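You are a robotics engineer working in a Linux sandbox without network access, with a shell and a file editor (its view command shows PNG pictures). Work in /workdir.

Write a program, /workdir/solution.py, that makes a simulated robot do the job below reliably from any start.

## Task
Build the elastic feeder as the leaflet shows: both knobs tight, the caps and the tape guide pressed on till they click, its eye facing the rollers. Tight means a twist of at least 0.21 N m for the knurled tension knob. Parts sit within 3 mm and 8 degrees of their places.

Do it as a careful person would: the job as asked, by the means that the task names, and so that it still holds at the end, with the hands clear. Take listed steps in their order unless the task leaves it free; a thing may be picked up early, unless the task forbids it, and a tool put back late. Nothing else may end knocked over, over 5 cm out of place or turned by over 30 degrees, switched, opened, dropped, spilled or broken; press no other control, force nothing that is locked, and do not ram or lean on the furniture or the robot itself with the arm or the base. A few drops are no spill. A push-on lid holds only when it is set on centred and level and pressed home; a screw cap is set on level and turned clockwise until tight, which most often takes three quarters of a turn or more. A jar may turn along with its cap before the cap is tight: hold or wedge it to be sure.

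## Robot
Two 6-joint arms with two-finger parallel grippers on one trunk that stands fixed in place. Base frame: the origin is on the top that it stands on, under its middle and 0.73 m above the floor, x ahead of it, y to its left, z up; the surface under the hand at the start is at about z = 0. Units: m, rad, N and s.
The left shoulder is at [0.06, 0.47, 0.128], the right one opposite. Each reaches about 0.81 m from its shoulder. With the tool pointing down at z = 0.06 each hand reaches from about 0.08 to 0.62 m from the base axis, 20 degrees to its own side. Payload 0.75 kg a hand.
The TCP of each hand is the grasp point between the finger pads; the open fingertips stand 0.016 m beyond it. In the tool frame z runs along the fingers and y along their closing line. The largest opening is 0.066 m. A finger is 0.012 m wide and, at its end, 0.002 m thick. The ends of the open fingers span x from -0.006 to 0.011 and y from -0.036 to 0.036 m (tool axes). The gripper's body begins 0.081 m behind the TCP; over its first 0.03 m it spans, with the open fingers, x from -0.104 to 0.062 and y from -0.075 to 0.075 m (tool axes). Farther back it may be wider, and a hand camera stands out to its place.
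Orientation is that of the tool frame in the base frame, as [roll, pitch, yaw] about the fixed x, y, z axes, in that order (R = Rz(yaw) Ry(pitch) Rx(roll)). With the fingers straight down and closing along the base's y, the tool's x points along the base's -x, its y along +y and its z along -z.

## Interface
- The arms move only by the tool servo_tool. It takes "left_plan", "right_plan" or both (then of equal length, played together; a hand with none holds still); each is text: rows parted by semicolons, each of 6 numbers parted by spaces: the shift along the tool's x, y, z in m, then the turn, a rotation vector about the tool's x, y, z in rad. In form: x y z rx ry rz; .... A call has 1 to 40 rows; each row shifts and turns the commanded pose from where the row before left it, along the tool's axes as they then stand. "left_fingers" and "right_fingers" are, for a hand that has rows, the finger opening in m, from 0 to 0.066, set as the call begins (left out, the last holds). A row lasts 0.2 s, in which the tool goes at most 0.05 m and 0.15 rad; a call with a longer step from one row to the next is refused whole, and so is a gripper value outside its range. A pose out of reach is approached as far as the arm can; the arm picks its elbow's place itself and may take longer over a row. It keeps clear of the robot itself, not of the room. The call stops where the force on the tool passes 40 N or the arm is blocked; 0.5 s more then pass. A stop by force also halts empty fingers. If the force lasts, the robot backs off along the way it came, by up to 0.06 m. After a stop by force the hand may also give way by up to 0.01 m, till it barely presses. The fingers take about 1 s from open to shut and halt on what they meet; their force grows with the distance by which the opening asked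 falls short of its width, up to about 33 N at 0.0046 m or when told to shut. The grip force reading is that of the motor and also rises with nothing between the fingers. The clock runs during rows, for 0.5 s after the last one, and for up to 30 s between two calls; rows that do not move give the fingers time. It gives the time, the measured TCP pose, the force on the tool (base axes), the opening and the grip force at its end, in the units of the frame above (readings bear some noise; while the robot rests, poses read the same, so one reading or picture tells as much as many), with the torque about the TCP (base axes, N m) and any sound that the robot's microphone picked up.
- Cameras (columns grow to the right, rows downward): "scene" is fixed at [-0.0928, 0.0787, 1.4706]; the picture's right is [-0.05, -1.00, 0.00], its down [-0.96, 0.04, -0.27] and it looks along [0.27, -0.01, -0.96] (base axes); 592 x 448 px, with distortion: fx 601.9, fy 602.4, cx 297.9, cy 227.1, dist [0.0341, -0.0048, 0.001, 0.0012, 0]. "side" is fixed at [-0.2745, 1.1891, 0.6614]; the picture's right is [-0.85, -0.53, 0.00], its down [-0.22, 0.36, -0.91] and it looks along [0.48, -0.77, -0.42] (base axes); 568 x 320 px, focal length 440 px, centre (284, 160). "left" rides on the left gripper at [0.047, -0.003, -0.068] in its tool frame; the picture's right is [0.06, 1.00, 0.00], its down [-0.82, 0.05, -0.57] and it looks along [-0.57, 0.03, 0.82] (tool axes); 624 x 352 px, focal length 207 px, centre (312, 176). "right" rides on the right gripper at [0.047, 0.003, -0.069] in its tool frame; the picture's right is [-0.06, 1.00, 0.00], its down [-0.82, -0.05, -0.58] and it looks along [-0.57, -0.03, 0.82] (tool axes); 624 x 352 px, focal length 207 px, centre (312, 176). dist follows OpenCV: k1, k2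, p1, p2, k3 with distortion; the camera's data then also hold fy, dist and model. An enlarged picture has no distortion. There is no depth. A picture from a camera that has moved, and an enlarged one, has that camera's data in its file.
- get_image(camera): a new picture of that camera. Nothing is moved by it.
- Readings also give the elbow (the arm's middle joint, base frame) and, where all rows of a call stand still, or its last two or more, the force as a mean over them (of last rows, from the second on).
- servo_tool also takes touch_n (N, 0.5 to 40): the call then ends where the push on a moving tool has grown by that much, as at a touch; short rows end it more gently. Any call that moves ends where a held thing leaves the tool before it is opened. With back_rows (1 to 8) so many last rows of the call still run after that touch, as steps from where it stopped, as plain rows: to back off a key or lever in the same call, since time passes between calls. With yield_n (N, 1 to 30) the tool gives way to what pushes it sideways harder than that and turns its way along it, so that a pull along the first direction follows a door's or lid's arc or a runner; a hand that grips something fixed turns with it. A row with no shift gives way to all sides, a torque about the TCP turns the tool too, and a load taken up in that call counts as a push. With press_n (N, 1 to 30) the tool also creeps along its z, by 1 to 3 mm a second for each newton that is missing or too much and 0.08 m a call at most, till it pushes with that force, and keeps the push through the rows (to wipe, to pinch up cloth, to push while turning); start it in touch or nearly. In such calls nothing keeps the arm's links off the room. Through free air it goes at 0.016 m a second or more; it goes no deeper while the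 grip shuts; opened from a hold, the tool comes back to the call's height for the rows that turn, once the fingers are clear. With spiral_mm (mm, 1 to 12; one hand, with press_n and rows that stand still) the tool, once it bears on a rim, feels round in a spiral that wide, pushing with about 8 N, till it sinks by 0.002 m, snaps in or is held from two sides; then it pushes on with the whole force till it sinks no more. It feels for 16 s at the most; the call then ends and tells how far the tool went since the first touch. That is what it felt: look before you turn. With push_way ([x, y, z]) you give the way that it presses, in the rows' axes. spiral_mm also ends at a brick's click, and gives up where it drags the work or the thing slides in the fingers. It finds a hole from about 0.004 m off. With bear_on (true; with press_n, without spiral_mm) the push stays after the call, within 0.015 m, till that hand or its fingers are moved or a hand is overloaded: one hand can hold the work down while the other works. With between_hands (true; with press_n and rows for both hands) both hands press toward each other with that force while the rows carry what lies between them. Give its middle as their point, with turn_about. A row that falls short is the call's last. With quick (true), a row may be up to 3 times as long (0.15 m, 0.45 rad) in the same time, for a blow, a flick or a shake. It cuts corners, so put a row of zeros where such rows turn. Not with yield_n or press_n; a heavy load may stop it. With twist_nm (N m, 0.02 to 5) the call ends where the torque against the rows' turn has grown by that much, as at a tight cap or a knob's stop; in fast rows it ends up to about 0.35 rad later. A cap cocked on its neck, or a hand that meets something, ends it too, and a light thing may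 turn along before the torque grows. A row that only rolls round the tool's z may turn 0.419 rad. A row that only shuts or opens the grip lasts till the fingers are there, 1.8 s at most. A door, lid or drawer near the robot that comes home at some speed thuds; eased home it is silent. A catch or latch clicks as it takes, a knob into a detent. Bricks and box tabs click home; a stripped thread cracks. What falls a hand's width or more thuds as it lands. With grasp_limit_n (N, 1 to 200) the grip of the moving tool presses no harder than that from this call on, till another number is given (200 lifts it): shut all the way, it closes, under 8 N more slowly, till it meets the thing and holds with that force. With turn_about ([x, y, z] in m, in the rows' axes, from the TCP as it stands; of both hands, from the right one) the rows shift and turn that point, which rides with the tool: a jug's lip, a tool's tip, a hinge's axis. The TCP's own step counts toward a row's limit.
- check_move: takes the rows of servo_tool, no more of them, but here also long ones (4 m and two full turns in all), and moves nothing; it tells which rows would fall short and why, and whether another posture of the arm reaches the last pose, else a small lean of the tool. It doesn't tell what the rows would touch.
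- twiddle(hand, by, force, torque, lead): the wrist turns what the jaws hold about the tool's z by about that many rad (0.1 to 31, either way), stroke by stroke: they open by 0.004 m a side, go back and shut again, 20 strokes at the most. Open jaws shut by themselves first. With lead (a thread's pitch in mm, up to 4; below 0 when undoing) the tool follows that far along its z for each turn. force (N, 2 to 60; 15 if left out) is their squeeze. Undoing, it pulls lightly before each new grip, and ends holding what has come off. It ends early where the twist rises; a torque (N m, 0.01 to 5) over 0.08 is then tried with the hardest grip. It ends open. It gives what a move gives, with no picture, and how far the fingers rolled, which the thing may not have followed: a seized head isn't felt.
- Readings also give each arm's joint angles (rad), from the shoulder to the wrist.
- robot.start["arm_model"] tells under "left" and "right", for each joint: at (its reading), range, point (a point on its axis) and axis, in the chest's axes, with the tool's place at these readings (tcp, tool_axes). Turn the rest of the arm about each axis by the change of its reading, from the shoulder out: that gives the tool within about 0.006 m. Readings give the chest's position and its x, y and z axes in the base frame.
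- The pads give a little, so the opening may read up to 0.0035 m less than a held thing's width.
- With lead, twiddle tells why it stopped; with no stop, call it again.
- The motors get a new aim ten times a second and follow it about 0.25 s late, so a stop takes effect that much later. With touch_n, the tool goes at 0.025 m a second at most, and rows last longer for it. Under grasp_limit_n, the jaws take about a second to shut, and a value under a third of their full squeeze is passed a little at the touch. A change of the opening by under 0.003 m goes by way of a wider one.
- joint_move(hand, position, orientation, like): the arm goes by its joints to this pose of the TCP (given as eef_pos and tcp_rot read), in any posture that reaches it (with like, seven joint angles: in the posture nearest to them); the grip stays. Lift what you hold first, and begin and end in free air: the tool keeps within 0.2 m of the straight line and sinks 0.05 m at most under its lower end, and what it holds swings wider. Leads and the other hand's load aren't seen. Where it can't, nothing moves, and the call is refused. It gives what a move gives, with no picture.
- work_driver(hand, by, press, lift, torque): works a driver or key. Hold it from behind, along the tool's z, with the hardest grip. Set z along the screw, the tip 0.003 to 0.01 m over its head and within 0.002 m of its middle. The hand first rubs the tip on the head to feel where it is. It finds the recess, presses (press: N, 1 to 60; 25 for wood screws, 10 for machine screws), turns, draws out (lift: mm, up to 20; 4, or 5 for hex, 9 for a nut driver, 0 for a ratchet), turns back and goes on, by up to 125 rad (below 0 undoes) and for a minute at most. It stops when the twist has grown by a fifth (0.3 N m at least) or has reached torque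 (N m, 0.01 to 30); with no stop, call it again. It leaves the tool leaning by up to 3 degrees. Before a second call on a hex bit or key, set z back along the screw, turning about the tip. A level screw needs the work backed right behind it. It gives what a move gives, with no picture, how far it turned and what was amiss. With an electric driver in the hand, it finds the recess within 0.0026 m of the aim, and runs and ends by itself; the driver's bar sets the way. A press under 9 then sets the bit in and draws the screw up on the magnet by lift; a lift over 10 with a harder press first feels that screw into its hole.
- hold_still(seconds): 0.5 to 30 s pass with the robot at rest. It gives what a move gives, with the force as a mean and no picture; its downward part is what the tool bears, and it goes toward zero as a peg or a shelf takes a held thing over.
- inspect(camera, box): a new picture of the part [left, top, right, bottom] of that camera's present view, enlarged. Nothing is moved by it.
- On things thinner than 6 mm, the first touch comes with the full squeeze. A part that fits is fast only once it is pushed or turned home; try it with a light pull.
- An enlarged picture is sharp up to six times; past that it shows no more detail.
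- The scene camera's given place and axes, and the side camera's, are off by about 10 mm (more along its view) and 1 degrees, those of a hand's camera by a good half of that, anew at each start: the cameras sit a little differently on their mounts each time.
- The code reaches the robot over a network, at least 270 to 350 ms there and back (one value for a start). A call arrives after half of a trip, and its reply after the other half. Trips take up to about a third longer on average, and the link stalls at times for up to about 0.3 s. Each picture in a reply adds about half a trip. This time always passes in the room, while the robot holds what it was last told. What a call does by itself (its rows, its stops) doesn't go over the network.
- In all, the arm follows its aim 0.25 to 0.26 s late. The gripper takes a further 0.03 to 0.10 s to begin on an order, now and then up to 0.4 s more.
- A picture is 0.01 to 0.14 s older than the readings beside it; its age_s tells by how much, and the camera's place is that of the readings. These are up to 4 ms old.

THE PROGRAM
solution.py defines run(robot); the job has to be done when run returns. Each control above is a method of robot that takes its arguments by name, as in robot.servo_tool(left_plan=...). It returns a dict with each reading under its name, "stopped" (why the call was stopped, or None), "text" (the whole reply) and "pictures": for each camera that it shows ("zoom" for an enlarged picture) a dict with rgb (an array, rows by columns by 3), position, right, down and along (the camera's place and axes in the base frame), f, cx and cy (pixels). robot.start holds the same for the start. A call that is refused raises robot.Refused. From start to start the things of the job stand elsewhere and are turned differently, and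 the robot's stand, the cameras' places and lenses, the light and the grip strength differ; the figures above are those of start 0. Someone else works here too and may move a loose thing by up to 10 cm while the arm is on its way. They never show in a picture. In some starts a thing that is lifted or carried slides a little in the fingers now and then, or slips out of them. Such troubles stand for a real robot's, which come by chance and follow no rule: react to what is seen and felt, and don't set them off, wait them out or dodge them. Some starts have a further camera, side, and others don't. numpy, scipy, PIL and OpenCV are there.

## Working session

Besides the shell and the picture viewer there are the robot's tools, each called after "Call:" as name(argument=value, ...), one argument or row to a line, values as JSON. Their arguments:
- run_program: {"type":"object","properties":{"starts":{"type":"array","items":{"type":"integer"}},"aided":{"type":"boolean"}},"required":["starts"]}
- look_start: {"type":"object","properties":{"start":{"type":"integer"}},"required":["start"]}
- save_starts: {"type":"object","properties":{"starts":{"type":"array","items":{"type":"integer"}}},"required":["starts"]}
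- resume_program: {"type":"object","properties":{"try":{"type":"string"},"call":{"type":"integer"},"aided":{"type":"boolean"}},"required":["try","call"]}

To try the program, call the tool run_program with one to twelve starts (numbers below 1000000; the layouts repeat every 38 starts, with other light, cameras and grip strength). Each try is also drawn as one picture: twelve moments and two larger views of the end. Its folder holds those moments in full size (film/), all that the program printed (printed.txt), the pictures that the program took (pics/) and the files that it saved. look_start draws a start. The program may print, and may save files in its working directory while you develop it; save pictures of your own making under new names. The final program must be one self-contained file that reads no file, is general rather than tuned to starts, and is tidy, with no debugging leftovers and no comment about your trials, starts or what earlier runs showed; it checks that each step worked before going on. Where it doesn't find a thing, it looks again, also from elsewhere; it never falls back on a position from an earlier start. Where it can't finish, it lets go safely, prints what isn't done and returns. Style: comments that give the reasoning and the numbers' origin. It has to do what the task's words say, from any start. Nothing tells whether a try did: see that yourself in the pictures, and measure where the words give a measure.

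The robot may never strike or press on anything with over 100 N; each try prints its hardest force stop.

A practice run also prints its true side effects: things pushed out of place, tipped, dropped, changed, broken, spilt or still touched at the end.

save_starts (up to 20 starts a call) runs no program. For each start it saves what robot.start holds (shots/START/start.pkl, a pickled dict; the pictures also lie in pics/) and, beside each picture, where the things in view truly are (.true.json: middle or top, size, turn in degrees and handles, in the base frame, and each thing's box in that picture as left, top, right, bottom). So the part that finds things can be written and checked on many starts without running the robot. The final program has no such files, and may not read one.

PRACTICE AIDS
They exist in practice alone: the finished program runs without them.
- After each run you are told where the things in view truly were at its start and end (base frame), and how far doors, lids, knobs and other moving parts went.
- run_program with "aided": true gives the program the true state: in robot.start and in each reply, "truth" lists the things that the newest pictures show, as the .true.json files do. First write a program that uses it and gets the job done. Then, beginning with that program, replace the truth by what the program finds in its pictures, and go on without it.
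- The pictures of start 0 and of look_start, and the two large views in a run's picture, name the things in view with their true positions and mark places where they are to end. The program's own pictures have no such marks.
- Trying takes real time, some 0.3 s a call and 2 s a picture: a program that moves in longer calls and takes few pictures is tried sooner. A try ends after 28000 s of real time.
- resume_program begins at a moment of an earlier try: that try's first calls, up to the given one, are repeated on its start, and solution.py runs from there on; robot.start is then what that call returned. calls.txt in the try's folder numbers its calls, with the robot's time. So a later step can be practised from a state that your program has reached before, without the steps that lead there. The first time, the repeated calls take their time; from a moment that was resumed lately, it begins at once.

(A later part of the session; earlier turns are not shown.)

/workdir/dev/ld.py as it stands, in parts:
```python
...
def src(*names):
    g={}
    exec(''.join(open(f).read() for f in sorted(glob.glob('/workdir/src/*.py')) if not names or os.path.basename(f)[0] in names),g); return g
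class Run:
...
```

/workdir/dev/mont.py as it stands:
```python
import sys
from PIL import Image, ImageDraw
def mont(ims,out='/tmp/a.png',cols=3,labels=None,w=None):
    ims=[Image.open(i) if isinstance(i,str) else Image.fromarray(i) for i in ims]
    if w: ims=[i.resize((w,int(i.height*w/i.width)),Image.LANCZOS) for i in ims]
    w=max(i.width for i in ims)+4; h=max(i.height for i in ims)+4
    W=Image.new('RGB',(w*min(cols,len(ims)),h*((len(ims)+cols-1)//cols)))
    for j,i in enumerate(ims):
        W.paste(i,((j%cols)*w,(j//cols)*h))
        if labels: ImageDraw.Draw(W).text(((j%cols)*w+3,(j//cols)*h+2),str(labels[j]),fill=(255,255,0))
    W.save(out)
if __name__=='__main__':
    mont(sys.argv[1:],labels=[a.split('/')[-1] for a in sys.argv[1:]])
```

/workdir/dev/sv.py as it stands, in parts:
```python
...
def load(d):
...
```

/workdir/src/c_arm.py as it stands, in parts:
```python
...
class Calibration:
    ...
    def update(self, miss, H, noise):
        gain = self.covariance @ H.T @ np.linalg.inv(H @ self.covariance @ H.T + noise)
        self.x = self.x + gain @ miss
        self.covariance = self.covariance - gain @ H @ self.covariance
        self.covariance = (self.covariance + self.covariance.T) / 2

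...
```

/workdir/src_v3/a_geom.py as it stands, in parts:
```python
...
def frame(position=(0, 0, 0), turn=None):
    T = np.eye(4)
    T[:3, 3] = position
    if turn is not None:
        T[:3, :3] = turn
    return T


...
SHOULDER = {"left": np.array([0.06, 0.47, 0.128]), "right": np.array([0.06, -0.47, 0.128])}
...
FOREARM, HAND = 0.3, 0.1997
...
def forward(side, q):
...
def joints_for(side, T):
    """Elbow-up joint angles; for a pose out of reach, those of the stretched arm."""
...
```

```bash
cd /workdir/dev && cat lg.sh; ls ../runs | tail -30; ./lg.sh 020_start11 440 550 | cut -c1-220 | head -120
```

```text
#!/bin/bash
# lg.sh run from to [nomoves]
awk -F'[][]' -v a=$2 -v b=$3 '$2>=a && $2<=b' /workdir/runs/$1/dbg.txt | { [ -n "$4" ] && grep -vE "$4" || cat; } | cut -c1-135 | sed -E 's/ +/ /g; s/\[ /[/g; s/ \]/]/g'
013_start4
014_start0
014_start1
014_start17
014_start4
015_start0
016_start0
017_start0
017_start1
017_start17
017_start2
017_start3
017_start4
018_start2
019_start11
019_start15
019_start18
019_start5
019_start6
019_start7
019_start8
019_start9
020_start11
020_start15
020_start18
020_start5
020_start6
020_start7
020_start8
020_start9
[440] . l 5 [280. -40. 39.] err [1.3 0.9 0.9] F [1. -1. 1.] w 56.4 t [0. 0. 2. 0.] 
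[441] . l 6 [279. -40. 37.] err [1.1 1.1 -0.7] F [0. -2. 8.] w 56.4 t [0. 0. 2. 0.] 
[441] pressed plate height -0.7 []
[442] . l 2 [279. -40. 37.] err [1.1 1. 0.] F [1. -1. 7.] w 56.4 t [0. 0. 2. 0.] 
[443] . l 5 [279. -40. 37.] err [1.1 1.4 -0.6] F [1. -1. 2.] w 66.0 t [0. 0. 2. 0.] 
[444] base left surprise 0.5 [267.5 -59.3 -89.7] [-0.1 0.2 0.3 0. -0. 0.1]
[445] on pin plate [-1.3 0.1 -0.6] yaw 0.0 0.69
[446] . l 7 [279. -41. 130.] err [0.5 0.3 -0.6] F [-0. 0. -2.] w 66.0 t [0. 0. 2. 0.] 
[446] DONE the plate on the inner spindle
[446] == the black spool on the outer spindle left cost 2.3 direct [0.068 0.332] tilt 0.00
[447] . l 29 [60. 331. 119.] err [-1. 0.5 4.2] F [1. 1. 1.] w 66.0 t [0. 0. 2. 0.] 
[448] . l 0 [67. 330. 107.] err [-0.1 -0.7 4.2] F [0. 2. 2.] w 66.0 t [0. 0. 2. 0.] 
[450] measure spool [0.5 0.] yaw 0 z 0.9 0.67
[451] . l 0 [62. 332. 88.] err [0.2 -1.4 1.1] F [1. 1. 2.] w 66.0 t [0. -0. -2. -0.] 
[452] . l 0 [68. 330. 78.] err [-0.7 -4.5 3.5] F [-2. -3. 7.] w 65.9 t [0. -0. -2. -0.] 
[453] measure spool [0.2 0.1] yaw 0 z 1.0 0.68
[454] . l 0 [65. 332. 84.] err [2.4 -1.7 -2.9] F [4. -10. -5.] w 64.9 t [-3. 1. -5. 8.] 
[455] . l 0 [65. 331. 84.] err [-3.4 -2.7 9.2] F [1. -3. -1.] w 65.8 t [-3. 1. -5. 8.] stopped (left hand): the arm was blocked
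[455] SETBACK the left arm was held up: stopped (left hand): the arm was blocked (hand on the robot's body); the commanded pose is now 
[456] . l 6 [65. 332. 171.] err [-0.3 0.2 0.6] F [0. -1. -2.] w 65.9 t [-3. 1. -5. 8.] 
[457] . l 0 [65. 333. 171.] err [0. 1.4 0.6] F [-1. -3. 1.] w 65.9 t [-3. 1. -5. 8.] 
[457] == the black spool on the outer spindle left cost 3.1 direct [0.069 0.336] tilt 0.36
[458] . l 32 [65. 338. 115.] err [1.9 2.8 -1.5] F [0. 0. 2.] w 65.9 t [-3. 1. -5. 8.] 
[459] . l 0 [69. 338. 102.] err [0.4 1.5 -2.1] F [0. -0. 2.] w 65.9 t [-3. 1. -5. 8.] 
[461] measure spool [0.2 0.1] yaw 0 z 0.2 0.79
[462] . l 0 [63. 333. 87.] err [-0.1 -0.5 -0.4] F [-1. -1. 2.] w 65.9 t [-1. -1. -3. -5.] 
[463] . l 0 [69. 333. 74.] err [-0.2 -1. -0.9] F [-0. -0. 1.] w 65.9 t [-1. -1. -3. -5.] 
[464] measure spool [0.4 -0.3] yaw 0 z 0.4 0.71
[465] REFUSED joint_move it found no way there; nothing moved
[466] . l 1 [70. 332. 70.] err [0.1 -0.8 30.5] F [-0. 0. 1.] w 65.9 t [-1. -1. -2. -5.] a pose was out of reach 
[466] SETBACK the left arm was held up: a pose was out of reach
[467] . l 7 [69. 333. 170.] err [-1.4 0.6 -0.4] F [1. -0. -2.] w 65.9 t [-1. -1. -2. -5.] 
[468] . l 0 [69. 332. 170.] err [-1.2 -0.1 0.3] F [0. -2. 0.] w 65.9 t [-1. -1. -2. -5.] 
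[468] == the black spool on the outer spindle left cost 3.4 direct [0.07 0.333] tilt 0.36
[469] . l 63 [69. 335. 188.] err [4.6 2.1 71.7] F [1. 2. -2.] w 65.9 t [-1. -1. -2. -5.] 
[470] . l 63 [64. 333. 116.] err [-0.5 0. 0.3] F [0. -0. 2.] w 65.9 t [-1. -1. -2. -5.] 
[471] . l 0 [69. 333. 104.] err [-1.9 -0.4 0.2] F [-0. -0. 2.] w 65.9 t [-1. -1. -2. -5.] 
[473] measure spool [-0.6 -0.3] yaw 0 z 0.5 0.76
[474] REFUSED joint_move it found no way there; nothing moved
[475] . l 1 [68. 333. 99.] err [6. -0.6 11.6] F [1. 0. 2.] w 65.9 t [-1. -2. -2. 2.] a pose was out of reach 
[475] SETBACK the left arm was held up: a pose was out of reach
[476] . l 5 [67. 334. 166.] err [-0.6 0.6 -4.4] F [-0. -0. -2.] w 65.9 t [-1. -2. -2. 2.] 
[477] . l 0 [66. 335. 169.] err [-1.1 1.6 -1.5] F [-0. -1. -2.] w 65.9 t [-1. -2. -2. 2.] 
[477] == the black spool on the outer spindle left cost 3.9 direct [0.067 0.334] tilt 0.00
[478] . l 34 [61. 332. 116.] err [-1.3 0.9 1.5] F [1. 1. 1.] w 65.9 t [-1. -2. -2. 2.] 
[479] . l 0 [67. 331. 104.] err [-1.8 -0.4 1.1] F [-0. 0. 2.] w 65.9 t [-1. -2. -2. 2.] 
[481] measure spool [-0.1 0.1] yaw 0 z 1.4 0.73
[481] SETBACK things lie otherwise than planned
[482] . l 5 [67. 334. 168.] err [-1.5 2.5 -2.2] F [0. -1. -2.] w 65.9 t [-1. -2. -3. 2.] 
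[482] == the black spool on the outer spindle left cost 5.6 direct [0.068 0.336] tilt 0.36
[483] . l 34 [60. 336. 116.] err [-2.2 0.6 -0.1] F [0. -0. 2.] w 65.9 t [-1. -2. -3. 2.] 
[484] REFUSED joint_move it found no way there; nothing moved
[485] . l 1 [63. 336. 109.] err [-5.5 0.6 4.7] F [-1. 0. 2.] w 65.9 t [-1. -2. -3. 2.] a pose was out of reach 
[485] SETBACK the left arm was held up: a pose was out of reach
[486] . l 5 [64. 335. 168.] err [0.9 -1.7 -2.4] F [0. -1. -2.] w 65.9 t [-1. -2. -3. 2.] 
[487] . l 0 [62. 336. 170.] err [-1.2 -0.9 0.3] F [-0. -1. 1.] w 65.9 t [-1. -2. -3. 2.] 
[487] == the black spool on the outer spindle left cost 5.6 direct [0.068 0.336] tilt 0.48
[488] . l 67 [65. 337. 187.] err [2.6 1.9 70.6] F [-1. 2. -3.] w 65.9 t [-1. -2. -3. 2.] 
[489] . l 67 [61. 334. 114.] err [-0.6 -1.5 -2.4] F [-1. -0. 2.] w 65.9 t [-1. -2. -3. 2.] 
[490] . l 0 [67. 334. 103.] err [-1. -1.3 -1.] F [-1. -0. 0.] w 65.9 t [-1. -2. -3. 2.] 
[492] measure spool [0.3 -0.2] yaw 0 z 0.5 0.84
[493] . l 0 [64. 332. 87.] err [-0.4 -0.4 -0.2] F [0. 1. 2.] w 65.9 t [-1. -2. -2. -7.] 
[494] . l 0 [69. 332. 75.] err [-1.2 -1.2 -0.3] F [0. -1. 2.] w 65.9 t [-1. -2. -2. -7.] 
[495] measure spool [0.2 -0.1] yaw 0 z 0.4 0.76
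[496] REFUSED joint_move it found no way there; nothing moved
[497] . l 1 [70. 332. 66.] err [-0.3 -0.8 26.2] F [0. -1. 2.] w 65.9 t [-1. -2. -2. -7.] a pose was out of reach 
[497] SETBACK the left arm was held up: a pose was out of reach
[498] . l 7 [71. 332. 168.] err [0.7 0.3 -2.1] F [-0. -1. -1.] w 65.9 t [-1. -2. -2. -7.] 
[499] . l 0 [70. 332. 170.] err [-0.3 -0.3 0.2] F [1. -2. -0.] w 65.9 t [-1. -2. -2. -7.] 
[499] == the black spool on the outer spindle left cost 3.8 direct [0.07 0.333] tilt 0.00
[500] . l 39 [63. 331. 115.] err [-1.3 0.8 0.] F [0. 2. 2.] w 65.9 t [-1. -2. -2. -7.] 
[501] . l 0 [69. 331. 104.] err [-1.4 0.1 1.] F [-1. -0. 2.] w 65.9 t [-1. -2. -2. -7.] 
[503] measure spool [0.2 -0.3] yaw 0 z 0.1 0.66
[503] SETBACK things lie otherwise than planned
[504] . l 5 [69. 333. 166.] err [-1.3 2.1 -3.9] F [1. -1. -2.] w 65.9 t [-1. -2. -3. -7.] 
[504] == the black spool on the outer spindle left cost 6.0 direct [0.069 0.336] tilt 0.00
[505] . l 10 [61. 334. 114.] err [-1.1 -0.1 -0.6] F [1. 0. 2.] w 65.9 t [-1. -2. -3. -7.] 
[506] . l 0 [67. 334. 104.] err [-1.4 -0.5 0.5] F [-0. 0. 1.] w 65.9 t [-1. -2. -3. -7.] 
[508] measure spool [0.2 -0.3] yaw 0 z 0.3 0.64
[509] . l 0 [62. 332. 87.] err [-0.3 -1.4 0.3] F [1. -0. 4.] w 65.8 t [-0. -0. -3. -2.] 
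[510] . l 0 [67. 329. 77.] err [-1.3 -4.4 2.4] F [-3. -4. 8.] w 66.0 t [-0. -0. -3. -2.] 
[511] measure spool [0.2 0.4] yaw 0 z 0.7 0.7
[512] . l 0 [65. 332. 83.] err [2.7 -2. -3.8] F [2. -10. -6.] w 65.3 t [-3. 1. -5. 13.] 
[513] . l 0 [65. 332. 83.] err [-3.1 -2.3 8.6] F [2. -2. 2.] w 65.9 t [-3. 1. -5. 13.] stopped (left hand): the arm was blocked
[513] SETBACK the left arm was held up: stopped (left hand): the arm was blocked (hand on the robot's body); the commanded pose is now 
[514] . l 6 [64. 332. 170.] err [-1.2 -0. 0.5] F [0. -2. -3.] w 66.1 t [-3. 1. -5. 13.] 
[515] . l 0 [68. 333. 170.] err [2.3 1.5 0.1] F [-0. -3. 1.] w 66.1 t [-3. 1. -5. 13.] 
[515] == the black spool on the outer spindle left cost 7.1 direct [0.069 0.336] tilt 0.36
[516] . l 32 [64. 338. 112.] err [0.7 2.2 -3.6] F [-0. 0. 2.] w 66.1 t [-3. 1. -5. 13.] 
[517] . l 0 [69. 339. 101.] err [0.3 2.5 -2.9] F [-1. 1. 2.] w 66.1 t [-3. 1. -5. 13.] 
[519] measure spool [0.3 -0.5] yaw 0 z 0.7 0.79
[520] . l 0 [64. 333. 87.] err [0.2 0.1 -0.8] F [1. -1. 2.] w 66.1 t [-1. -1. -3. -4.] 
[521] . l 0 [69. 332. 76.] err [-0.3 -0.9 -0.2] F [-2. -0. 1.] w 66.1 t [-1. -1. -3. -4.] 
[522] measure spool [0.2 0.2] yaw 0 z 0.4 0.73
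[523] REFUSED joint_move it found no way there; nothing moved
[524] . l 1 [69. 333. 69.] err [-0.2 -0.4 29.1] F [-0. -0. 2.] w 66.1 t [-1. -1. -3. -4.] a pose was out of reach 
[524] SETBACK the left arm was held up: a pose was out of reach
[525] . l 7 [70. 333. 168.] err [0.5 -0.1 -2.1] F [-0. -0. -3.] w 66.1 t [-1. -1. -3. -4.] 
[526] . l 0 [69. 332. 169.] err [-0. -0.5 -0.5] F [1. -2. -1.] w 66.1 t [-1. -1. -3. -4.] 
[526] == the black spool on the outer spindle left cost 5.9 direct [0.07 0.333] tilt 0.00
[527] . l 46 [71. 333. 157.] err [5.7 2.1 41.9] F [0. 2. -2.] w 66.1 t [-1. -1. -3. -4.] 
[528] . l 46 [64. 333. 115.] err [-0.8 2. 0.3] F [0. 0. 2.] w 66.1 t [-1. -1. -3. -4.] 
[529] . l 0 [70. 331. 104.] err [-1.1 0. 0.7] F [-1. 0. 2.] w 66.1 t [-1. -1. -3. -4.] 
[531] measure spool [-0.2 -0.2] yaw 0 z 0.8 0.72
[531] SETBACK things lie otherwise than planned
[532] . l 5 [70. 333. 166.] err [-0.9 1.2 -4.4] F [0. -0. -2.] w 66.1 t [-1. -1. -3. -4.] 
[532] == the black spool on the outer spindle left cost 7.6 direct [0.068 0.335] tilt 0.36
[533] . l 34 [61. 334. 115.] err [-1.8 -1.7 -1.2] F [0. 0. 2.] w 66.1 t [-1. -1. -3. -4.] 
[534] REFUSED joint_move it found no way there; nothing moved
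[535] . l 1 [67. 335. 103.] err [-2. -1.1 -0.8] F [0. -1. 1.] w 66.1 t [-1. -1. -3. -4.] 
[537] measure spool [0.2 -0.1] yaw 0 z 0.5 0.76
[538] REFUSED joint_move it found no way there; nothing moved
[539] . l 1 [67. 335. 101.] err [5.2 1.1 13.2] F [0. -0. 2.] w 66.0 t [-2. 0. -3. 3.] a pose was out of reach 
[539] SETBACK the left arm was held up: a pose was out of reach
[540] . l 5 [67. 335. 167.] err [0.1 0.2 -2.5] F [-0. -1. -2.] w 66.1 t [-2. 0. -3. 3.] 
[541] . l 0 [67. 336. 169.] err [0.4 0.9 -0.5] F [-1. -2. -0.] w 66.1 t [-2. 0. -3. 3.] 
[541] == the black spool on the outer spindle left cost 7.9 direct [0.067 0.334] tilt 0.00
[542] . l 34 [63. 333. 115.] err [1.3 2. 0.3] F [0. 1. 2.] w 66.1 t [-2. 0. -3. 3.] 
[543] . l 0 [68. 333. 104.] err [0.1 1. 0.7] F [-1. 1. 2.] w 66.1 t [-2. 0. -3. 3.] 
[545] measure spool [0.3 -0.2] yaw 0 z 1.4 0.73
```

```bash
cd /workdir/dev && cat rec.py; cat fv.py; cat ld.py; cat e10.py; ls ../runs/020_start11 | head -20
```

```text
# ---- DEV recorder
import pickle, sys, time, traceback, ctypes
cv2.setNumThreads(1)
try: _l=ctypes.CDLL("libc.so.6"); _l.mallopt(-3,1<<25); _l.mallopt(-1,1<<28)
except Exception: pass
np.set_printoptions(precision=4,suppress=True,linewidth=200,legacy='1.25')
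CALLS=[]; OUT=open('dbg.txt','w'); KEEP={'pics':{},'fits':[],'steps':[],'moves':[]}
def dbg(*a): print('[%d]'%len(CALLS),*a,file=OUT,flush=True)
def note_picture(p,arm):
    p.n=len(CALLS); KEEP['pics'][p.n]=(p.pose,arm and arm.side,arm and arm.q,arm and arm.pose,np.median(arm.woods,0) if arm and arm.woods else None)
def note_fit(tag,part,p,pose,score,share,ref=None): KEEP['fits'].append((tag,part.kind,p.n,pose,score,share,ref))
def note_move(arm,r,rows,o):
    s=arm.side; KEEP['moves'].append((len(CALLS),s,arm.aim.copy(),arm.q.copy(),arm.trim.copy(),arm.direction.copy()))
    dbg('  .',s[0],len(rows),(arm.pose[:3,3]*1e3).round(),'err',((arm.pose-arm.aimed_pose)[:3,3]*1e3).round(1),'F',np.round(r.get(s+'_mean force',r[s+'_force'])),'w %.1f'%(arm.width*1e3),'t',(arm.trim*1e3).round(),arm.hitch or '',r.get('heard') or '')
def note_step(job,step):
    c=job.calibration; KEEP['steps'].append((len(CALLS),str(step),c.x.copy(),c.covariance.copy(),dict(c.given_mount),[(p.kind,p.pose,p.score,list(p.shades)) for p in job.table.loose],job.table.leaflet,job.overview.correction,[(a.command,a.aim,a.direction,a.trim,np.median(a.woods,0)) for a in job.arms]))
    dbg('DONE',step)
def strip(r): return {a:(b if a!='pictures' else {c:{x:y for x,y in p.items() if x!='rgb'} for c,p in b.items()}) for a,b in r.items()}
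class Rec:
    def __init__(s,robot): s._r=robot; s.start=robot.start; s.Refused=robot.Refused
    def __getattr__(s,n):
        f=getattr(s._r,n)
        def g(**k):
            try: r=f(**k)
            except s._r.Refused as e:
                CALLS.append((n,k,str(e))); dbg('REFUSED',n,e); raise
            CALLS.append((n,k,strip(r))); return r
        return g
_run=run
def run(robot):
    t0=time.time()
    try: _run(Rec(robot))
    except Exception: dbg(traceback.format_exc()); print(traceback.format_exc()[-400:])
    finally:
        job=KEEP.pop('job',None)
        if job: c=job.calibration; KEEP['cal']=(c.x,c.covariance,c.given_mount)
        pickle.dump(dict(start=strip(robot.start),calls=CALLS,keep=KEEP),open('log.pkl','wb')); dbg('real',round(time.time()-t0),'cpu',round(time.process_time()))
# view fits: python fv.py run:call ...
from ld import *
G=src('a','b','c','d'); globals().update(G)
RC={}
def getrun(d):
    if d not in RC: RC[d]=Run(d)
    return RC[d]
def picture(r,n):
    p=Picture(r.data(n)); k=r.keep['pics'][n]; p.pose=k[0]; p.tool=k[3]; p.side=k[1]
    if k[4] is not None: p.balance(k[4])
    return p
def overlay(p,shape,pose,col=(0,255,255),im=None):
    im=p.rgb.astype(np.uint8).copy() if im is None else im
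    for u in p.pixels(apply(pose,shape.details(inverse(pose)[:3,3])[0])): cv2.circle(im,tuple(np.round(u*8).astype(int).tolist()),8,col,-1,cv2.LINE_AA,3)
    return im
if __name__=='__main__':
    ims=[];labs=[]
    for a in sys.argv[1:]:
        d,ns=a.split(':'); r=getrun(d)
        for n in map(int,ns.split(',')):
            p=picture(r,n); f=[f for f in r.keep['fits'] if f[2]==n]
            ims.append(overlay(p,SHAPES[f[0][1]],f[0][3]) if f else p.rgb.astype(np.uint8)); labs.append('%s:%d '%(d,n)+('%s %.2f %.2f'%(f[0][0],f[0][4],f[0][5]) if f else ''))
    mont(ims,cols=3 if len(ims)>4 else 2,labels=labs)
import sys,pickle,glob,os; sys.path.insert(0,'/workdir/dev'); sys.path.insert(0,'/workdir')
os.environ.setdefault("OPENBLAS_NUM_THREADS","1")
import numpy as np, cv2
cv2.setNumThreads(1)
import ctypes; _l=ctypes.CDLL("libc.so.6"); _l.mallopt(-3,1<<25); _l.mallopt(-1,1<<30)
from PIL import Image
from mont import mont
np.set_printoptions(precision=4,suppress=True,linewidth=200)
def src(*names):
    g={}
    exec(''.join(open(f).read() for f in sorted(glob.glob('/workdir/src/*.py')) if not names or os.path.basename(f)[0] in names),g); return g
class Run:
    def __init__(s,d):
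        s.d=d if os.path.isdir(d) else glob.glob('/workdir/runs/'+d)[0]; L=pickle.load(open(s.d+'/log.pkl','rb')); s.start,s.calls,s.keep=L['start'],L['calls'],L['keep']
        s.files={}
        fs=[f for f in sorted(glob.glob(s.d+'/pics/*.png'),key=lambda f:int(os.path.basename(f).split('_')[0])) if int(os.path.basename(f).split('_')[0])>0]
        idx=[i+1 for i,c in enumerate(s.calls) if isinstance(c[2],dict) and c[2].get('pictures')]
        fs=fs[len(fs)-len(idx):]
        s.files=dict(zip(idx,fs))
    def data(s,n):
        d=dict(list(s.calls[n-1][2]['pictures'].values())[0]); d['rgb']=np.array(Image.open(s.files[n]).convert('RGB')); return d

def run(robot):
    cal=Calibration(); arm=Arm(robot,'left',cal); other=Arm(robot,'right',cal); other.jump(resting(other)); arm.jump(resting(arm))
    R=[]; KEEP['R']=R; rnd=np.random.default_rng(1)
    def rows_for(path,wiggle=0):
        rows=[]
        for i,arm.aim in enumerate(path):
            onward=(arm.aim-arm.farthest)*arm.direction
            arm.farthest=np.where((onward>0)|(onward<-WORTH_TURNING),arm.aim,arm.farthest)
            arm.direction=np.where(onward<-WORTH_TURNING,-arm.direction,arm.direction)
            c=arm.command_for(arm.aim)
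            rows+=arm.rows_to(c@frame(turn=about_z(wiggle*((len(path)-1-i)%2))))
        return rows
    def jm(pose):
        rows_for(arm.path_through([pose],0.003)); c=arm.command; q=joints_for('left',c)
        arm.take(robot.joint_move(hand='left',position=c[:3,3].tolist(),orientation=Rotation.from_matrix(c[:3,:3]).as_euler('xyz').tolist(),like=np.insert(arm.counted(np.insert(q,2,0)),2,0).tolist()))
    def note(tag): R.append((tag,arm.aim.copy(),arm.q.copy(),joints_for('left',arm.command),arm.direction.copy(),arm.reply['time']))
    def at(r,a,z,tilt=0): return pointing_down((0.06+r*np.cos(a),0.47+r*np.sin(a),z),a+0.5 if tilt==0 else a,tilt)
    for name,P in (('A',at(0.54,-1.2,0.15)),('B',at(0.61,-1.2,0.15,0.24)),('C',at(0.33,0.2,0.15)),('D',at(0.45,0.3,0.1))):
        arm.jump(shifted(P,UP*0.08)); S=about_z(heading(P[:3,3]-SHOULDER['left']))
        for tag,up,side,step,w in (('a',9,4,3.4,0),('b',9,4,3.4,0.03),('c',12,6,0,0),('d',18,8,2,0),('e',18,8,3.4,0.03)):
            for k in range(10):
                T=shifted(P,rnd.normal(size=3)*1.5*MM); above=shifted(T,S@[0,-side*MM,up*MM]); low=shifted(T,-UP*0.012)
                if tag=='c':
                    try: jm(above); jm(T); note(name+tag); jm(low); note(name+tag+'d')
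                    except robot.Refused: break
                    continue
                rows=rows_for(arm.path_through([above,above],0.03)); path=arm.path_through([T],step*MM)
                arm.play(rows+rows_for(path+path[-1:]*(4 if w else 1),w)); note(name+tag)
                path=arm.path_through([low],min(step,3)*MM); arm.play(rows_for(path+path[-1:]*(4 if w else 1),w)); note(name+tag+'d')
        arm.jump(shifted(P,UP*0.08))
calls.txt
dbg.txt
film
film.png
log.pkl
pics
printed.txt
solution.py
```

```bash
cd /workdir/dev && cat > d30.py <<'E'
from ld import *
G=src('a','b','c'); globals().update(G)
r=Run('020_start11')
for m in r.keep['moves']:
    n,s,aim,q=m[:4]
    if 447<=n<=548 and s=='left':
        T=forward('left',q); w=T[:3,3]-T[:3,2]*HAND-SHOULDER['left']
        c=r.calls[n-1]
        if T[2,3]<0.12: print(n,c[0][:5],q.round(2),'tcp r %.3f z %.3f'%(np.hypot(*(T[:2,3]-SHOULDER['left'][:2])),T[2,3]),'wrist r %.3f'%np.hypot(*w[:2]),str(c[2].get('stopped'))[:30])
for i,c in enumerate(r.calls):
    if 447<=i<=548 and isinstance(c[2],str):
        T=frame(c[1]['position'],Rotation.from_euler('xyz',c[1]['orientation']).as_matrix()); print('REF',i+1,joints_for('left',T).round(2),T[:3,3].round(3))
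print(r.start['arm_model']['left'])
print(r.keep['cal'][0][:6])
E
python d30.py; ls ../runs/020_start11/film ../start0/pics
```

```text
447 servo [-1.58 -0.73  2.54  0.01  1.27  0.5 ] tcp r 0.147 z 0.120 wrist r 0.137 None
448 joint [-1.53 -0.7   2.57  0.01  1.22  0.55] tcp r 0.149 z 0.108 wrist r 0.139 None
451 joint [-1.56 -0.68  2.63  0.01  1.14  0.51] tcp r 0.146 z 0.088 wrist r 0.136 None
452 joint [-1.52 -0.66  2.66  0.01  1.08  0.55] tcp r 0.149 z 0.079 wrist r 0.136 None
454 joint [-1.54 -0.68  2.64  0.01  1.12  0.52] tcp r 0.146 z 0.085 wrist r 0.135 None
455 joint [-1.54 -0.68  2.65  0.01  1.12  0.53] tcp r 0.147 z 0.085 wrist r 0.135 stopped (left hand): the arm w
458 servo [-1.2  -0.53  2.49 -0.22  1.42  2.52] tcp r 0.139 z 0.112 wrist r 0.178 None
459 joint [-1.18 -0.49  2.52 -0.21  1.37  2.56] tcp r 0.140 z 0.100 wrist r 0.181 None
462 joint [-1.22 -0.45  2.54 -0.22  1.29  2.51] tcp r 0.145 z 0.085 wrist r 0.183 None
463 joint [-1.19 -0.41  2.56 -0.22  1.24  2.56] tcp r 0.145 z 0.072 wrist r 0.186 None
466 servo [-1.19 -0.4   2.57 -0.22  1.22  2.56] tcp r 0.145 z 0.068 wrist r 0.186 None
470 servo [-1.84 -0.49  2.46  0.21  1.42 -2.61] tcp r 0.145 z 0.115 wrist r 0.188 None
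471 joint [-1.81 -0.48  2.5   0.21  1.37 -2.6 ] tcp r 0.146 z 0.103 wrist r 0.186 None
475 servo [-1.83 -0.46  2.51  0.22  1.35 -2.61] tcp r 0.145 z 0.097 wrist r 0.187 None
478 servo [-1.57 -0.72  2.55  0.01  1.27 -0.54] tcp r 0.146 z 0.117 wrist r 0.137 None
479 joint [-1.53 -0.7   2.58  0.01  1.21 -0.5 ] tcp r 0.147 z 0.105 wrist r 0.138 None
483 servo [-1.87 -0.49  2.47  0.2   1.43 -2.63] tcp r 0.142 z 0.114 wrist r 0.187 None
485 servo [-1.85 -0.49  2.49  0.2   1.4  -2.63] tcp r 0.142 z 0.107 wrist r 0.185 None
489 servo [-1.16 -0.42  2.46 -0.27  1.46  2.57] tcp r 0.143 z 0.111 wrist r 0.199 None
490 joint [-1.13 -0.39  2.48 -0.26  1.42  2.61] tcp r 0.143 z 0.100 wrist r 0.201 None
493 joint [-1.15 -0.36  2.51 -0.27  1.35  2.61] tcp r 0.145 z 0.084 wrist r 0.201 None
494 joint [-1.12 -0.32  2.53 -0.26  1.3   2.64] tcp r 0.145 z 0.072 wrist r 0.204 None
497 servo [-1.12 -0.29  2.54 -0.26  1.26  2.65] tcp r 0.145 z 0.062 wrist r 0.204 None
500 servo [-1.55 -0.72  2.55  0.01  1.26 -0.01] tcp r 0.147 z 0.116 wrist r 0.138 None
501 joint [-1.51 -0.7   2.58  0.01  1.21  0.04] tcp r 0.148 z 0.104 wrist r 0.138 None
505 servo [-1.57 -0.73  2.56  0.01  1.26  0.5 ] tcp r 0.145 z 0.115 wrist r 0.135 None
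506 joint [-1.53 -0.71  2.59  0.01  1.21  0.54] tcp r 0.145 z 0.104 wrist r 0.135 None
509 joint [-1.57 -0.68  2.64  0.01  1.13  0.5 ] tcp r 0.146 z 0.087 wrist r 0.136 None
510 joint [-1.52 -0.66  2.66  0.    1.07  0.54] tcp r 0.149 z 0.077 wrist r 0.136 None
512 joint [-1.54 -0.68  2.65  0.01  1.11  0.53] tcp r 0.147 z 0.083 wrist r 0.135 None
513 joint [-1.53 -0.68  2.65  0.    1.12  0.53] tcp r 0.147 z 0.084 wrist r 0.135 stopped (left hand): the arm w
516 servo [-1.21 -0.52  2.5  -0.22  1.41  2.52] tcp r 0.139 z 0.110 wrist r 0.178 None
517 joint [-1.18 -0.49  2.52 -0.21  1.37  2.55] tcp r 0.139 z 0.099 wrist r 0.180 None
520 joint [-1.22 -0.45  2.54 -0.23  1.29  2.52] tcp r 0.144 z 0.085 wrist r 0.184 None
521 joint [-1.19 -0.41  2.56 -0.22  1.24  2.56] tcp r 0.145 z 0.073 wrist r 0.185 None
524 servo [-1.19 -0.4   2.58 -0.22  1.21  2.56] tcp r 0.145 z 0.066 wrist r 0.185 None
528 servo [-1.54 -0.73  2.56  0.01  1.26 -0.52] tcp r 0.146 z 0.116 wrist r 0.135 None
529 joint [-1.5  -0.7   2.59  0.01  1.21 -0.47] tcp r 0.147 z 0.104 wrist r 0.137 None
533 servo [-1.86 -0.49  2.46  0.2   1.42 -2.63] tcp r 0.145 z 0.113 wrist r 0.188 None
535 servo [-1.83 -0.48  2.5   0.21  1.37 -2.61] tcp r 0.144 z 0.102 wrist r 0.186 None
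539 servo [-1.83 -0.47  2.51  0.21  1.36 -2.62] tcp r 0.144 z 0.099 wrist r 0.185 None
542 servo [-1.55 -0.73  2.56  0.01  1.26 -0.52] tcp r 0.145 z 0.116 wrist r 0.135 None
543 joint [-1.52 -0.71  2.59  0.01  1.21 -0.49] tcp r 0.146 z 0.104 wrist r 0.136 None
REF 465 [-1.19 -0.3   2.63 -0.24  1.07  2.6 ] [0.073 0.326 0.036]
REF 474 [-1.86 -0.43  2.53  0.21  1.3  -2.65] [0.058 0.326 0.084]
REF 484 [-1.83 -0.48  2.51  0.22  1.37 -2.6 ] [0.066 0.328 0.1  ]
REF 496 [-1.12 -0.2   2.59 -0.28  1.13  2.69] [0.074 0.326 0.034]
REF 523 [-1.18 -0.3   2.63 -0.24  1.06  2.61] [0.074 0.326 0.035]
REF 534 [-1.82 -0.47  2.51  0.22  1.37 -2.61] [0.067 0.328 0.1  ]
REF 538 [-1.86 -0.43  2.54  0.21  1.3  -2.65] [0.059 0.327 0.084]
{'at': [1.08315, 0.53494, 0.0, 0.70337, -0.00052, 1.91655, 1.08123], 'range': [[-3.05433, 3.05433], [-1.81514, 1.22173], [0.0, 0.0], [0.03491, 3.10669], [-3.05433, 3.05433], [-1.8326, 2.19911], [-3.05433, 3.05433]], 'point': [[0.06, 0.47, -0.048], [0.06, 0.47, 0.0], [0.06, 0.47, 0.0], [0.1557, 0.2896, 0.2278], [0.2443, 0.1226, 0.293], [0.2886, 0.0391, 0.3256], [0.2879, 0.0404, 0.2209]], 'axis': [[0.0, 0.0, -1.0], [0.8834, 0.4686, 0.0], [0.0, 0.0, 0.0], [0.8834, 0.4686, 0.0], [-0.443, 0.835, -0.3263], [0.8833, 0.4687, 0.0004], [0.0059, -0.012, 0.9999]], 'slides': [False, False, False, False, False, False, False], 'tcp': [0.2875, 0.0415, 0.1259], 'tool_axes': [[-1.0, 0.0008, 0.0051], [0.0009, 0.9999, 0.012], [-0.0051, 0.012, -0.9999]]}
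[ 0.0029 -0.0053  0.0035 -0.0058  0.0377  0.0193]
../runs/020_start11/film:
00_0s.png
01_39s.png
02_82s.png
03_110s.png
04_157s.png
05_220s.png
06_307s.png
07_426s.png
08_591s.png
09_699s.png
10_826s.png
11_901s.png

../start0/pics:
000_left.json
000_left.png
000_right.json
000_right.png
000_scene.json
000_scene.png
000_side.json
000_side.png
```

View /workdir/runs/020_start11/film/10_826s.png

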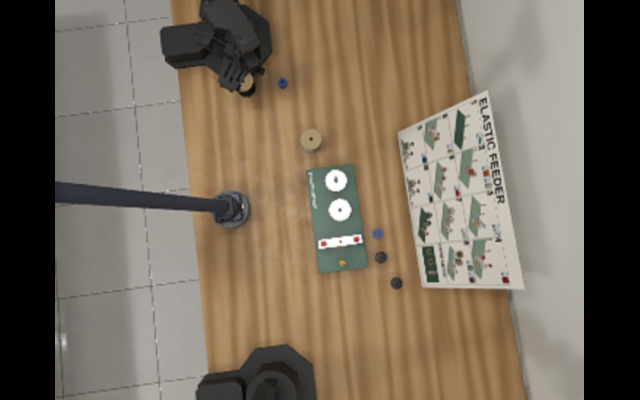

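```bash
cd /workdir && ls shots | tr '\n' ' '; ls shots/11 shots/11/pics; python - <<'E'
import json,glob,numpy as np
f=glob.glob('/workdir/shots/11/**/*scene.true.json',recursive=True)[0]
print(open(f).read()[:900])
E
```

```text
0 1 10 11 12 13 14 15 16 17 18 19 2 3 4 5 6 7 8 9 shots/11:
pics
start.pkl

shots/11/pics:
000_left.json
000_left.png
000_left.true.json
000_right.json
000_right.png
000_right.true.json
000_scene.json
000_scene.png
000_scene.true.json
000_side.json
000_side.png
000_side.true.json
{"time_s": 0.0, "things": [{"name": "feeder base", "centre": [0.275, -0.06, 0.052], "size": [0.28, 0.13, 0.104], "yaw": -90.0, "tilt": 0, "foot_top_z": [0.0, 0.105], "box": [280, 184, 350, 306]}, {"name": "brake pad", "centre": [0.397, 0.036, 0.004], "size": [0.032, 0.032, 0.008], "yaw": -81.0, "tilt": 0, "foot_top_z": [0.0, 0.008], "box": [353, 192, 366, 205]}, {"name": "spool plate", "centre": [0.383, 0.241, 0.005], "size": [0.058, 0.058, 0.009], "yaw": 14.0, "tilt": 0, "foot_top_z": [0.0, 0.009], "box": [329, 105, 354, 129]}, {"name": "black elastic spool", "centre": [0.076, 0.334, 0.026], "size": [0.055, 0.055, 0.052], "yaw": -11.0, "tilt": 0, "foot_top_z": [0.0, 0.052], "box": [199, 80, 225, 110]}, {"name": "spool collar", "centre": [0.379, -0.115, 0.006], "size": [0.026, 0.026, 0.012], "yaw": -132.0, "tilt": 0, "foot_top_z": [0.0, 0.012], "box": [355, 256, 366, 267]}, {"name": "bra
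```

```bash
cd /workdir && python - <<'E'
import json,glob,numpy as np
for k in range(20):
    T={}
    for f in glob.glob('/workdir/shots/%d/pics/*.true.json'%k):
        for t in json.load(open(f))['things']: T[(t['name'],tuple(t['centre']))]=t
    o=[]
    for (n,c),t in T.items():
        d=min(np.hypot(c[0]-.06,c[1]-s) for s in (.47,-.47))
        o.append((round(d,3),n,c[:2]))
    o.sort(); p=min((round(np.hypot(c[0]-.03,c[1]),3),n) for (n,c) in T)
    print(k,len(T),o[:2],'far',o[-1][:2],'pole',p)
E
```

```text
0 16 [(np.float64(0.204), 'roller bridge', (0.208, -0.329)), (np.float64(0.227), 'black elastic spool', (0.28, 0.525))] far (np.float64(0.589), 'white elastic spool') pole (np.float64(0.195), 'small roller')
1 16 [(np.float64(0.167), 'white elastic spool', (0.208, 0.392)), (np.float64(0.233), 'spool plate', (0.143, 0.252))] far (np.float64(0.572), 'spool collar') pole (np.float64(0.143), 'small roller')
2 16 [(np.float64(0.225), 'knurled tension knob', (0.144, -0.261)), (np.float64(0.266), 'roller bridge', (0.32, -0.416))] far (np.float64(0.564), 'brake pad') pole (np.float64(0.21), 'feeder base')
3 16 [(np.float64(0.197), 'knurled tension knob', (0.253, -0.431)), (np.float64(0.265), 'spool collar', (0.312, 0.387))] far (np.float64(0.574), 'spool plate') pole (np.float64(0.183), 'feeder base')
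4 16 [(np.float64(0.229), 'spool collar', (0.271, 0.381)), (np.float64(0.232), 'white elastic spool', (0.271, 0.566))] far (np.float64(0.55), 'spool collar') pole (np.float64(0.182), 'feeder base')
5 16 [(np.float64(0.179), 'brake pad', (0.219, 0.387)), (np.float64(0.18), 'small roller', (0.138, -0.308))] far (np.float64(0.608), 'knurled tension knob') pole (np.float64(0.17), 'knurled tension knob')
6 16 [(np.float64(0.181), 'spool plate', (0.238, 0.438)), (np.float64(0.217), 'small roller', (0.182, -0.291))] far (np.float64(0.575), 'small roller') pole (np.float64(0.279), 'white elastic spool')
7 16 [(np.float64(0.201), 'pin cap', (0.19, -0.317)), (np.float64(0.207), 'white elastic spool', (0.246, 0.38))] far (np.float64(0.581), 'brake pad') pole (np.float64(0.204), 'feeder base')
8 16 [(np.float64(0.15), 'white elastic spool', (0.192, 0.398)), (np.float64(0.196), 'pin cap', (0.255, -0.454))] far (np.float64(0.55), 'spool collar') pole (np.float64(0.199), 'feeder base')
9 16 [(np.float64(0.175), 'white elastic spool', (0.23, 0.427)), (np.float64(0.177), 'black elastic spool', (0.214, 0.557))] far (np.float64(0.562), 'spool collar') pole (np.float64(0.169), 'roller bridge')
10 16 [(np.float64(0.163), 'white elastic spool', (0.102, 0.313)), (np.float64(0.209), 'roller bridge', (0.243, -0.369))] far (np.float64(0.592), 'small roller') pole (np.float64(0.188), 'large roller')
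11 16 [(np.float64(0.137), 'black elastic spool', (0.076, 0.334)), (np.float64(0.182), 'spool collar', (0.179, 0.332))] far (np.float64(0.57), 'large roller') pole (np.float64(0.16), 'pin cap')
12 16 [(np.float64(0.142), 'pin cap', (0.151, -0.361)), (np.float64(0.182), 'brake pad', (0.2, 0.354))] far (np.float64(0.598), 'large roller') pole (np.float64(0.264), 'feeder base')
13 16 [(np.float64(0.164), 'small roller', (0.219, -0.428)), (np.float64(0.206), 'black elastic spool', (0.221, 0.342))] far (np.float64(0.579), 'pin cap') pole (np.float64(0.249), 'brake pad')
14 16 [(np.float64(0.194), 'spool collar', (0.079, 0.277)), (np.float64(0.239), 'brake pad', (0.299, 0.485))] far (np.float64(0.528), 'brake pad') pole (np.float64(0.243), 'feeder base')
15 16 [(np.float64(0.175), 'spool plate', (0.222, 0.405)), (np.float64(0.192), 'brake pad', (0.187, 0.326))] far (np.float64(0.541), 'small roller') pole (np.float64(0.237), 'pin cap')
16 16 [(np.float64(0.161), 'spool plate', (0.221, 0.482)), (np.float64(0.273), 'spool plate', (0.222, 0.25))] far (np.float64(0.525), 'pin cap') pole (np.float64(0.254), 'small roller')
17 16 [(np.float64(0.166), 'spool plate', (0.226, 0.472)), (np.float64(0.234), 'black elastic spool', (0.233, 0.313))] far (np.float64(0.584), 'small roller') pole (np.float64(0.269), 'feeder base')
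18 16 [(np.float64(0.17), 'roller bridge', (0.189, -0.36)), (np.float64(0.194), 'spool collar', (0.155, 0.301))] far (np.float64(0.59), 'feeder base') pole (np.float64(0.1), 'white elastic spool')
19 16 [(np.float64(0.24), 'spool collar', (0.279, 0.371)), (np.float64(0.29), 'roller bridge', (0.25, -0.251))] far (np.float64(0.611), 'white elastic spool') pole (np.float64(0.179), 'feeder base')
```

```bash
cd /workdir/dev && ls; cat build.py; grep -l "steps'\]" *.py
```

```text
a1.py
a10.py
a11.py
a2.py
a3.py
a4.py
a5.py
a6.py
a7.py
a8.py
a9.py
b1.py
b2.py
b3.py
b4.py
b5.py
b6.py
b7.py
b8.py
b9.py
build.py
c1.py
c10.py
c2.py
c3.py
c4.py
c5.py
c6.py
c7.py
c8.py
c9.py
d1.py
d10.py
d11.py
d12.py
d13.py
d14.py
d15.py
d2.py
d20.py
d21.py
d22.py
d23.py
d24.py
d25.py
d26.py
d3.py
d30.py
d4.py
d5.py
d6.py
d7.py
d8.py
d9.py
e1.py
e10.py
e2.py
e3.py
e4.py
e5.py
e6.py
e7.py
e8.py
e9.py
fv.py
jl.py
jl2.py
ld.py
lg.sh
lib0.py
mont.py
rec.py
solution_014.py
solution_017.py
st.py
sv.py
undef.py
import glob,re,sys
s=''.join(open(f).read() for f in sorted(glob.glob('/workdir/src/*.py')))
if sys.argv[1:]==['final']: s=re.sub(r'(?m)^ *#D .*\n','',s)
else: s=re.sub(r'(?m)^( *)#D ',r'\1',s)+''.join(open(f).read() for f in sys.argv[1:])+open('/workdir/dev/rec.py').read()
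compile(s,'solution.py','exec'); open('/workdir/solution.py','w').write(s); print(s.count('\n'),'lines')
d22.py
rec.py
solution_014.py
solution_017.py
```

```bash
cd /workdir/dev && ./lg.sh 020_start6 515 610 '^\[[0-9]+\] +\. ' | head -70; echo; ./lg.sh 020_start5 340 375 | head -60
```

```text
[515] load spool [3.2 -0.4 38.8] moved [-0.4 -0.3 0.2] [-0.5 0.7 -0.] 0.8
[516] base left surprise 0.1 [307.9 20.3 -87.5] [0. -0. 0.1 0. -0. -0.]
[516] offset [-0.21 -0.04] miss 0.22 over entry -6.9 [-0.6 0.6 0.1]
[522] pressed spool height 0.4 []
[525] base left surprise 1.4 [307.8 20.1 -87.5] [0.2 -0.5 -0.3 -0. 0. -0.1]
[526] on pin spool [-1.4 -0.1 0.3] yaw -0.0 0.71
[527] DONE the black spool on the outer spindle
[527] == the white spool on the inner spindle left cost 0.0 direct [0.193 0.225] tilt 0.00
[531] measure spool [-0.4 0.1] yaw 0 z 2.4 0.58
[531] SETBACK this spool isn't the white one
[532] == the white spool on the inner spindle left cost 0.1 direct [0.191 0.226] tilt 0.00
[536] measure spool [0.2 -0.4] yaw 0 z 1.7 0.57
[536] SETBACK this spool isn't the white one
[537] == the white spool on the inner spindle left cost 0.1 direct [0.191 0.225] tilt 0.00
[541] measure spool [-0.2 0.5] yaw 0 z 2.1 0.58
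[541] SETBACK this spool isn't the white one
[542] == the white spool on the inner spindle left cost 0.1 direct [0.192 0.227] tilt 0.00
[546] measure spool [0.1 -0.] yaw 0 z 1.9 0.58
[546] SETBACK this spool isn't the white one
[547] == the white spool on the inner spindle left cost 0.1 direct [0.191 0.225] tilt 0.00
[551] measure spool [-0. -0.] yaw 0 z 2.1 0.56
[551] SETBACK this spool isn't the white one
[552] == the white spool on the inner spindle left cost 0.2 direct [0.192 0.226] tilt 0.00
[556] measure spool [0.3 -0.2] yaw 0 z 1.2 0.61
[556] SETBACK this spool isn't the white one
[557] == the white spool on the inner spindle left cost 0.2 direct [0.191 0.224] tilt 0.00
[561] measure spool [-0.1 -0.3] yaw 0 z 2.2 0.55
[561] SETBACK this spool isn't the white one
[562] == the white spool on the inner spindle left cost 0.2 direct [0.192 0.226] tilt 0.00
[566] measure spool [0.4 0.2] yaw 0 z 2.3 0.65
[566] SETBACK this spool isn't the white one
[567] == the white spool on the inner spindle left cost 0.2 direct [0.192 0.224] tilt 0.00
[572] measure spool [-0. 0.4] yaw 0 z 2.4 0.56
[572] SETBACK this spool isn't the white one
[573] == the white spool on the inner spindle left cost 0.3 direct [0.193 0.226] tilt 0.00
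[578] measure spool [-0.1 0.] yaw 0 z 2.1 0.58
[578] SETBACK this spool isn't the white one
[579] == the white spool on the inner spindle left cost 0.5 direct [0.192 0.224] tilt 0.00
[584] measure spool [0. -0.3] yaw 0 z 2.2 0.58
[584] SETBACK this spool isn't the white one
[585] == the white spool on the inner spindle left cost 1.7 direct [0.193 0.225] tilt 0.36
[590] measure spool [-0.6 -0.8] yaw 0 z 1.6 0.61
[593] measure spool [-0.5 -0.6] yaw 0 z 1.5 0.62
[596] load spool [13.8 -0.4 36.2] moved [-0.1 -1. -0.7] [0.2 -0.3 0.] 0.69
[599] load spool [13.8 -0.4 36.2] moved [0. -0. -0.] [-0. -0.1 -0.] 0.72
[600] base left surprise 0.3 [307.8 20.1 -87.5] [0.2 0. 0.1 -0. -0. 0.]
[600] offset [-0.57 0.05] miss 0.57 over entry 16.2 [0.1 -0. -0.6]
[603] load spool [13.8 -0.5 36.2] moved [0. -0. -0.] [-0. 0. 0.] 0.73
[604] base left surprise 0.3 [307.9 20.1 -87.5] [-0.1 -0. -0.1 -0. 0. 0.]
[604] offset [0.12 -0.6] miss 0.61 over entry 4.3 [0. -0.2 -0.2]
[607] load spool [13.8 -0.5 36.2] moved [0. 0. 0.] [-0. -0. -0.] 0.73
[608] base left surprise 0.1 [307.8 20.1 -87.5] [0.1 -0.2 0. -0. -0. 0.]
[608] offset [-0.3 0.31] miss 0.43 over entry 5.5 [-0.4 0.2 0.1]
[609] entered spool -6.9 
[610] load spool [13.8 -0.5 36.3] moved [0. 0. -0.1] [0. 0.1 0.] 0.74

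[340] . r 27 [332. 86. 88.] err [0.2 -0.8 9.4] F [2. 4. 0.] w 16.5 t [-1. -2. -3. -2.] 
[341] . r 0 [328. 89. 77.] err [1.8 -0.9 10.7] F [3. 5. 1.] w 16.5 t [-1. -2. -3. -2.] 
[342] load guide [5.5 -0.7 21.9] moved [-0. -0. -0.1] [0.2 0.1 0.] 0.55
[343] base right surprise 0.2 [208.1 108.1 -8.9] [-0.5 -0.1 -0. -0. 0. 0.]
[343] offset [1.45 1.21] miss 1.89 over entry 26.0 [1. -0.1 -1.6]
[344] . r 0 [331. 86. 59.] err [0.5 -1. -7.6] F [1. 1. 1.] w 16.5 t [-2. -1. -12. 4.] 
[345] . r 0 [331. 86. 51.] err [5.5 -3.6 -3.7] F [1. -1. 12.] w 16.5 t [-2. -1. -12. 4.] 
[346] load guide [5.6 -0.7 21.7] moved [0. -0.2 0.2] [-0.2 0.1 0.] 0.58
[347] SETBACK the base isn't where it was
[348] . r 9 [315. 65. 114.] err [1.6 0.1 -4.7] F [3. 7. 1.] w 16.5 t [-2. -1. -9. 4.] 
[349] . r 5 [315. 65. 115.] err [1.6 -0.2 -4.2] F [4. 7. 1.] w 16.5 t [-2. -1. -9. 4.] 
[350] . r 26 [264. -244. 96.] err [-0.3 -1.1 -8.1] F [-0. 1. -2.] w 16.5 t [-2. -1. -9. 4.] 
[351] . r 0 [261. -241. 87.] err [0.8 -1.5 -5.4] F [1. 1. 1.] w 16.5 t [-2. -1. -9. 4.] 
[352] load guide [5.6 -0.6 21.8] moved [0.1 -0. -0.1] [0. -0.1 0.] 0.6
[353] . r 0 [265. -244. 45.] err [0.7 -1. -1.2] F [-0. -0. 1.] w 16.5 t [-2. -1. -4. 4.] 
[354] . r 0 [260. -241. 33.] err [0.5 -1.4 -1.3] F [2. 0. 1.] w 16.5 t [-2. -1. -4. 4.] 
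[355] . r 4 [261. -239. 24.] err [1.2 0.5 1.3] F [-1. -2. 10.] w 16.5 t [-2. -1. -3. 4.] 
[356] . r 6 [261. -239. 24.] err [1.4 0.7 1.3] F [1. 0. 15.] w 16.5 t [-2. -1. -3. 4.] 
[357] . r 2 [261. -239. 24.] err [1.3 0.7 0.] F [-1. -2. 12.] w 16.4 t [-2. -1. -3. 4.] 
[358] . r 5 [261. -238. 24.] err [1.3 0.9 0.1] F [-0. -0. -0.] w 34.3 t [-2. -1. -3. 4.] 
[359] . r 4 [258. -242. 75.] err [-2. -3. -5.2] F [-2. -1. -3.] w 34.3 t [-2. -1. -3. 4.] 
[360] . r 18 [325. -508. 310.] err [-4.8 -1.6 -2.3] F [-3. 1. -3.] w 34.3 t [-2. -1. -3. 4.] 
[361] . r 0 [327. -502. 299.] err [-2.8 -2.1 -1.] F [4. -0. 2.] w 34.3 t [-2. -1. -3. 4.] 
[362] . l 18 [124. 757. 310.] err [-1.9 -1.9 -1.7] F [-1. -3. -4.] w 23.8 t [-1. 1. -2. -4.] 
[363] . l 0 [119. 759. 300.] err [-1.2 -1.1 -0.] F [1. 2. 4.] w 23.8 t [-1. 1. -2. -4.] 
[364] . r 18 [112. -758. 309.] err [-2. 3. -2.8] F [0. 2. -3.] w 34.3 t [-2. -1. -3. 4.] 
[365] . r 0 [117. -758. 300.] err [-3. 2. -0.1] F [0. -3. 2.] w 34.3 t [-2. -1. -3. 4.] 
[366] base_in [0.21 0.1075 2.9845] -0.30298844
[367] . l 34 [166. 201. 251.] err [0.7 1.9 -1.1] F [0. -0. -2.] w 65.7 t [-1. 1. -2. -4.] 
[368] . l 0 [171. 203. 242.] err [0.1 1.8 1.7] F [0. -2. 2.] w 65.7 t [-1. 1. -2. -4.] 
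[369] base left surprise 1.2 [207.4 107.5 -9.1] [-0.2 0.8 -0.5 0.1 0. 0.]
[370] . l 17 [165. 200. 208.] err [0.5 2.1 -4.] F [0. -1. -2.] w 65.7 t [-1. 1. -4. -4.] 
[371] . l 0 [170. 202. 199.] err [0.3 1.7 -0.9] F [0. -1. 2.] w 65.7 t [-1. 1. -4. -4.] 
[372] base left surprise 0.6 [207.6 107.8 -9.1] [0.5 0.5 -0.1 0. -0. 0.]
[373] . l 30 [165. 200. 210.] err [0.8 2.1 -2.4] F [0. -0. -2.] w 65.7 t [-1. 1. -3. -4.] 
[374] . l 0 [170. 202. 200.] err [0.4 1.5 -0.3] F [-1. 0. 2.] w 65.7 t [-1. 1. -3. -4.] 
[375] base left surprise 1.6 [207.9 107.9 -9.] [0.8 0.7 0.1 0.1 -0. 0.1]
```

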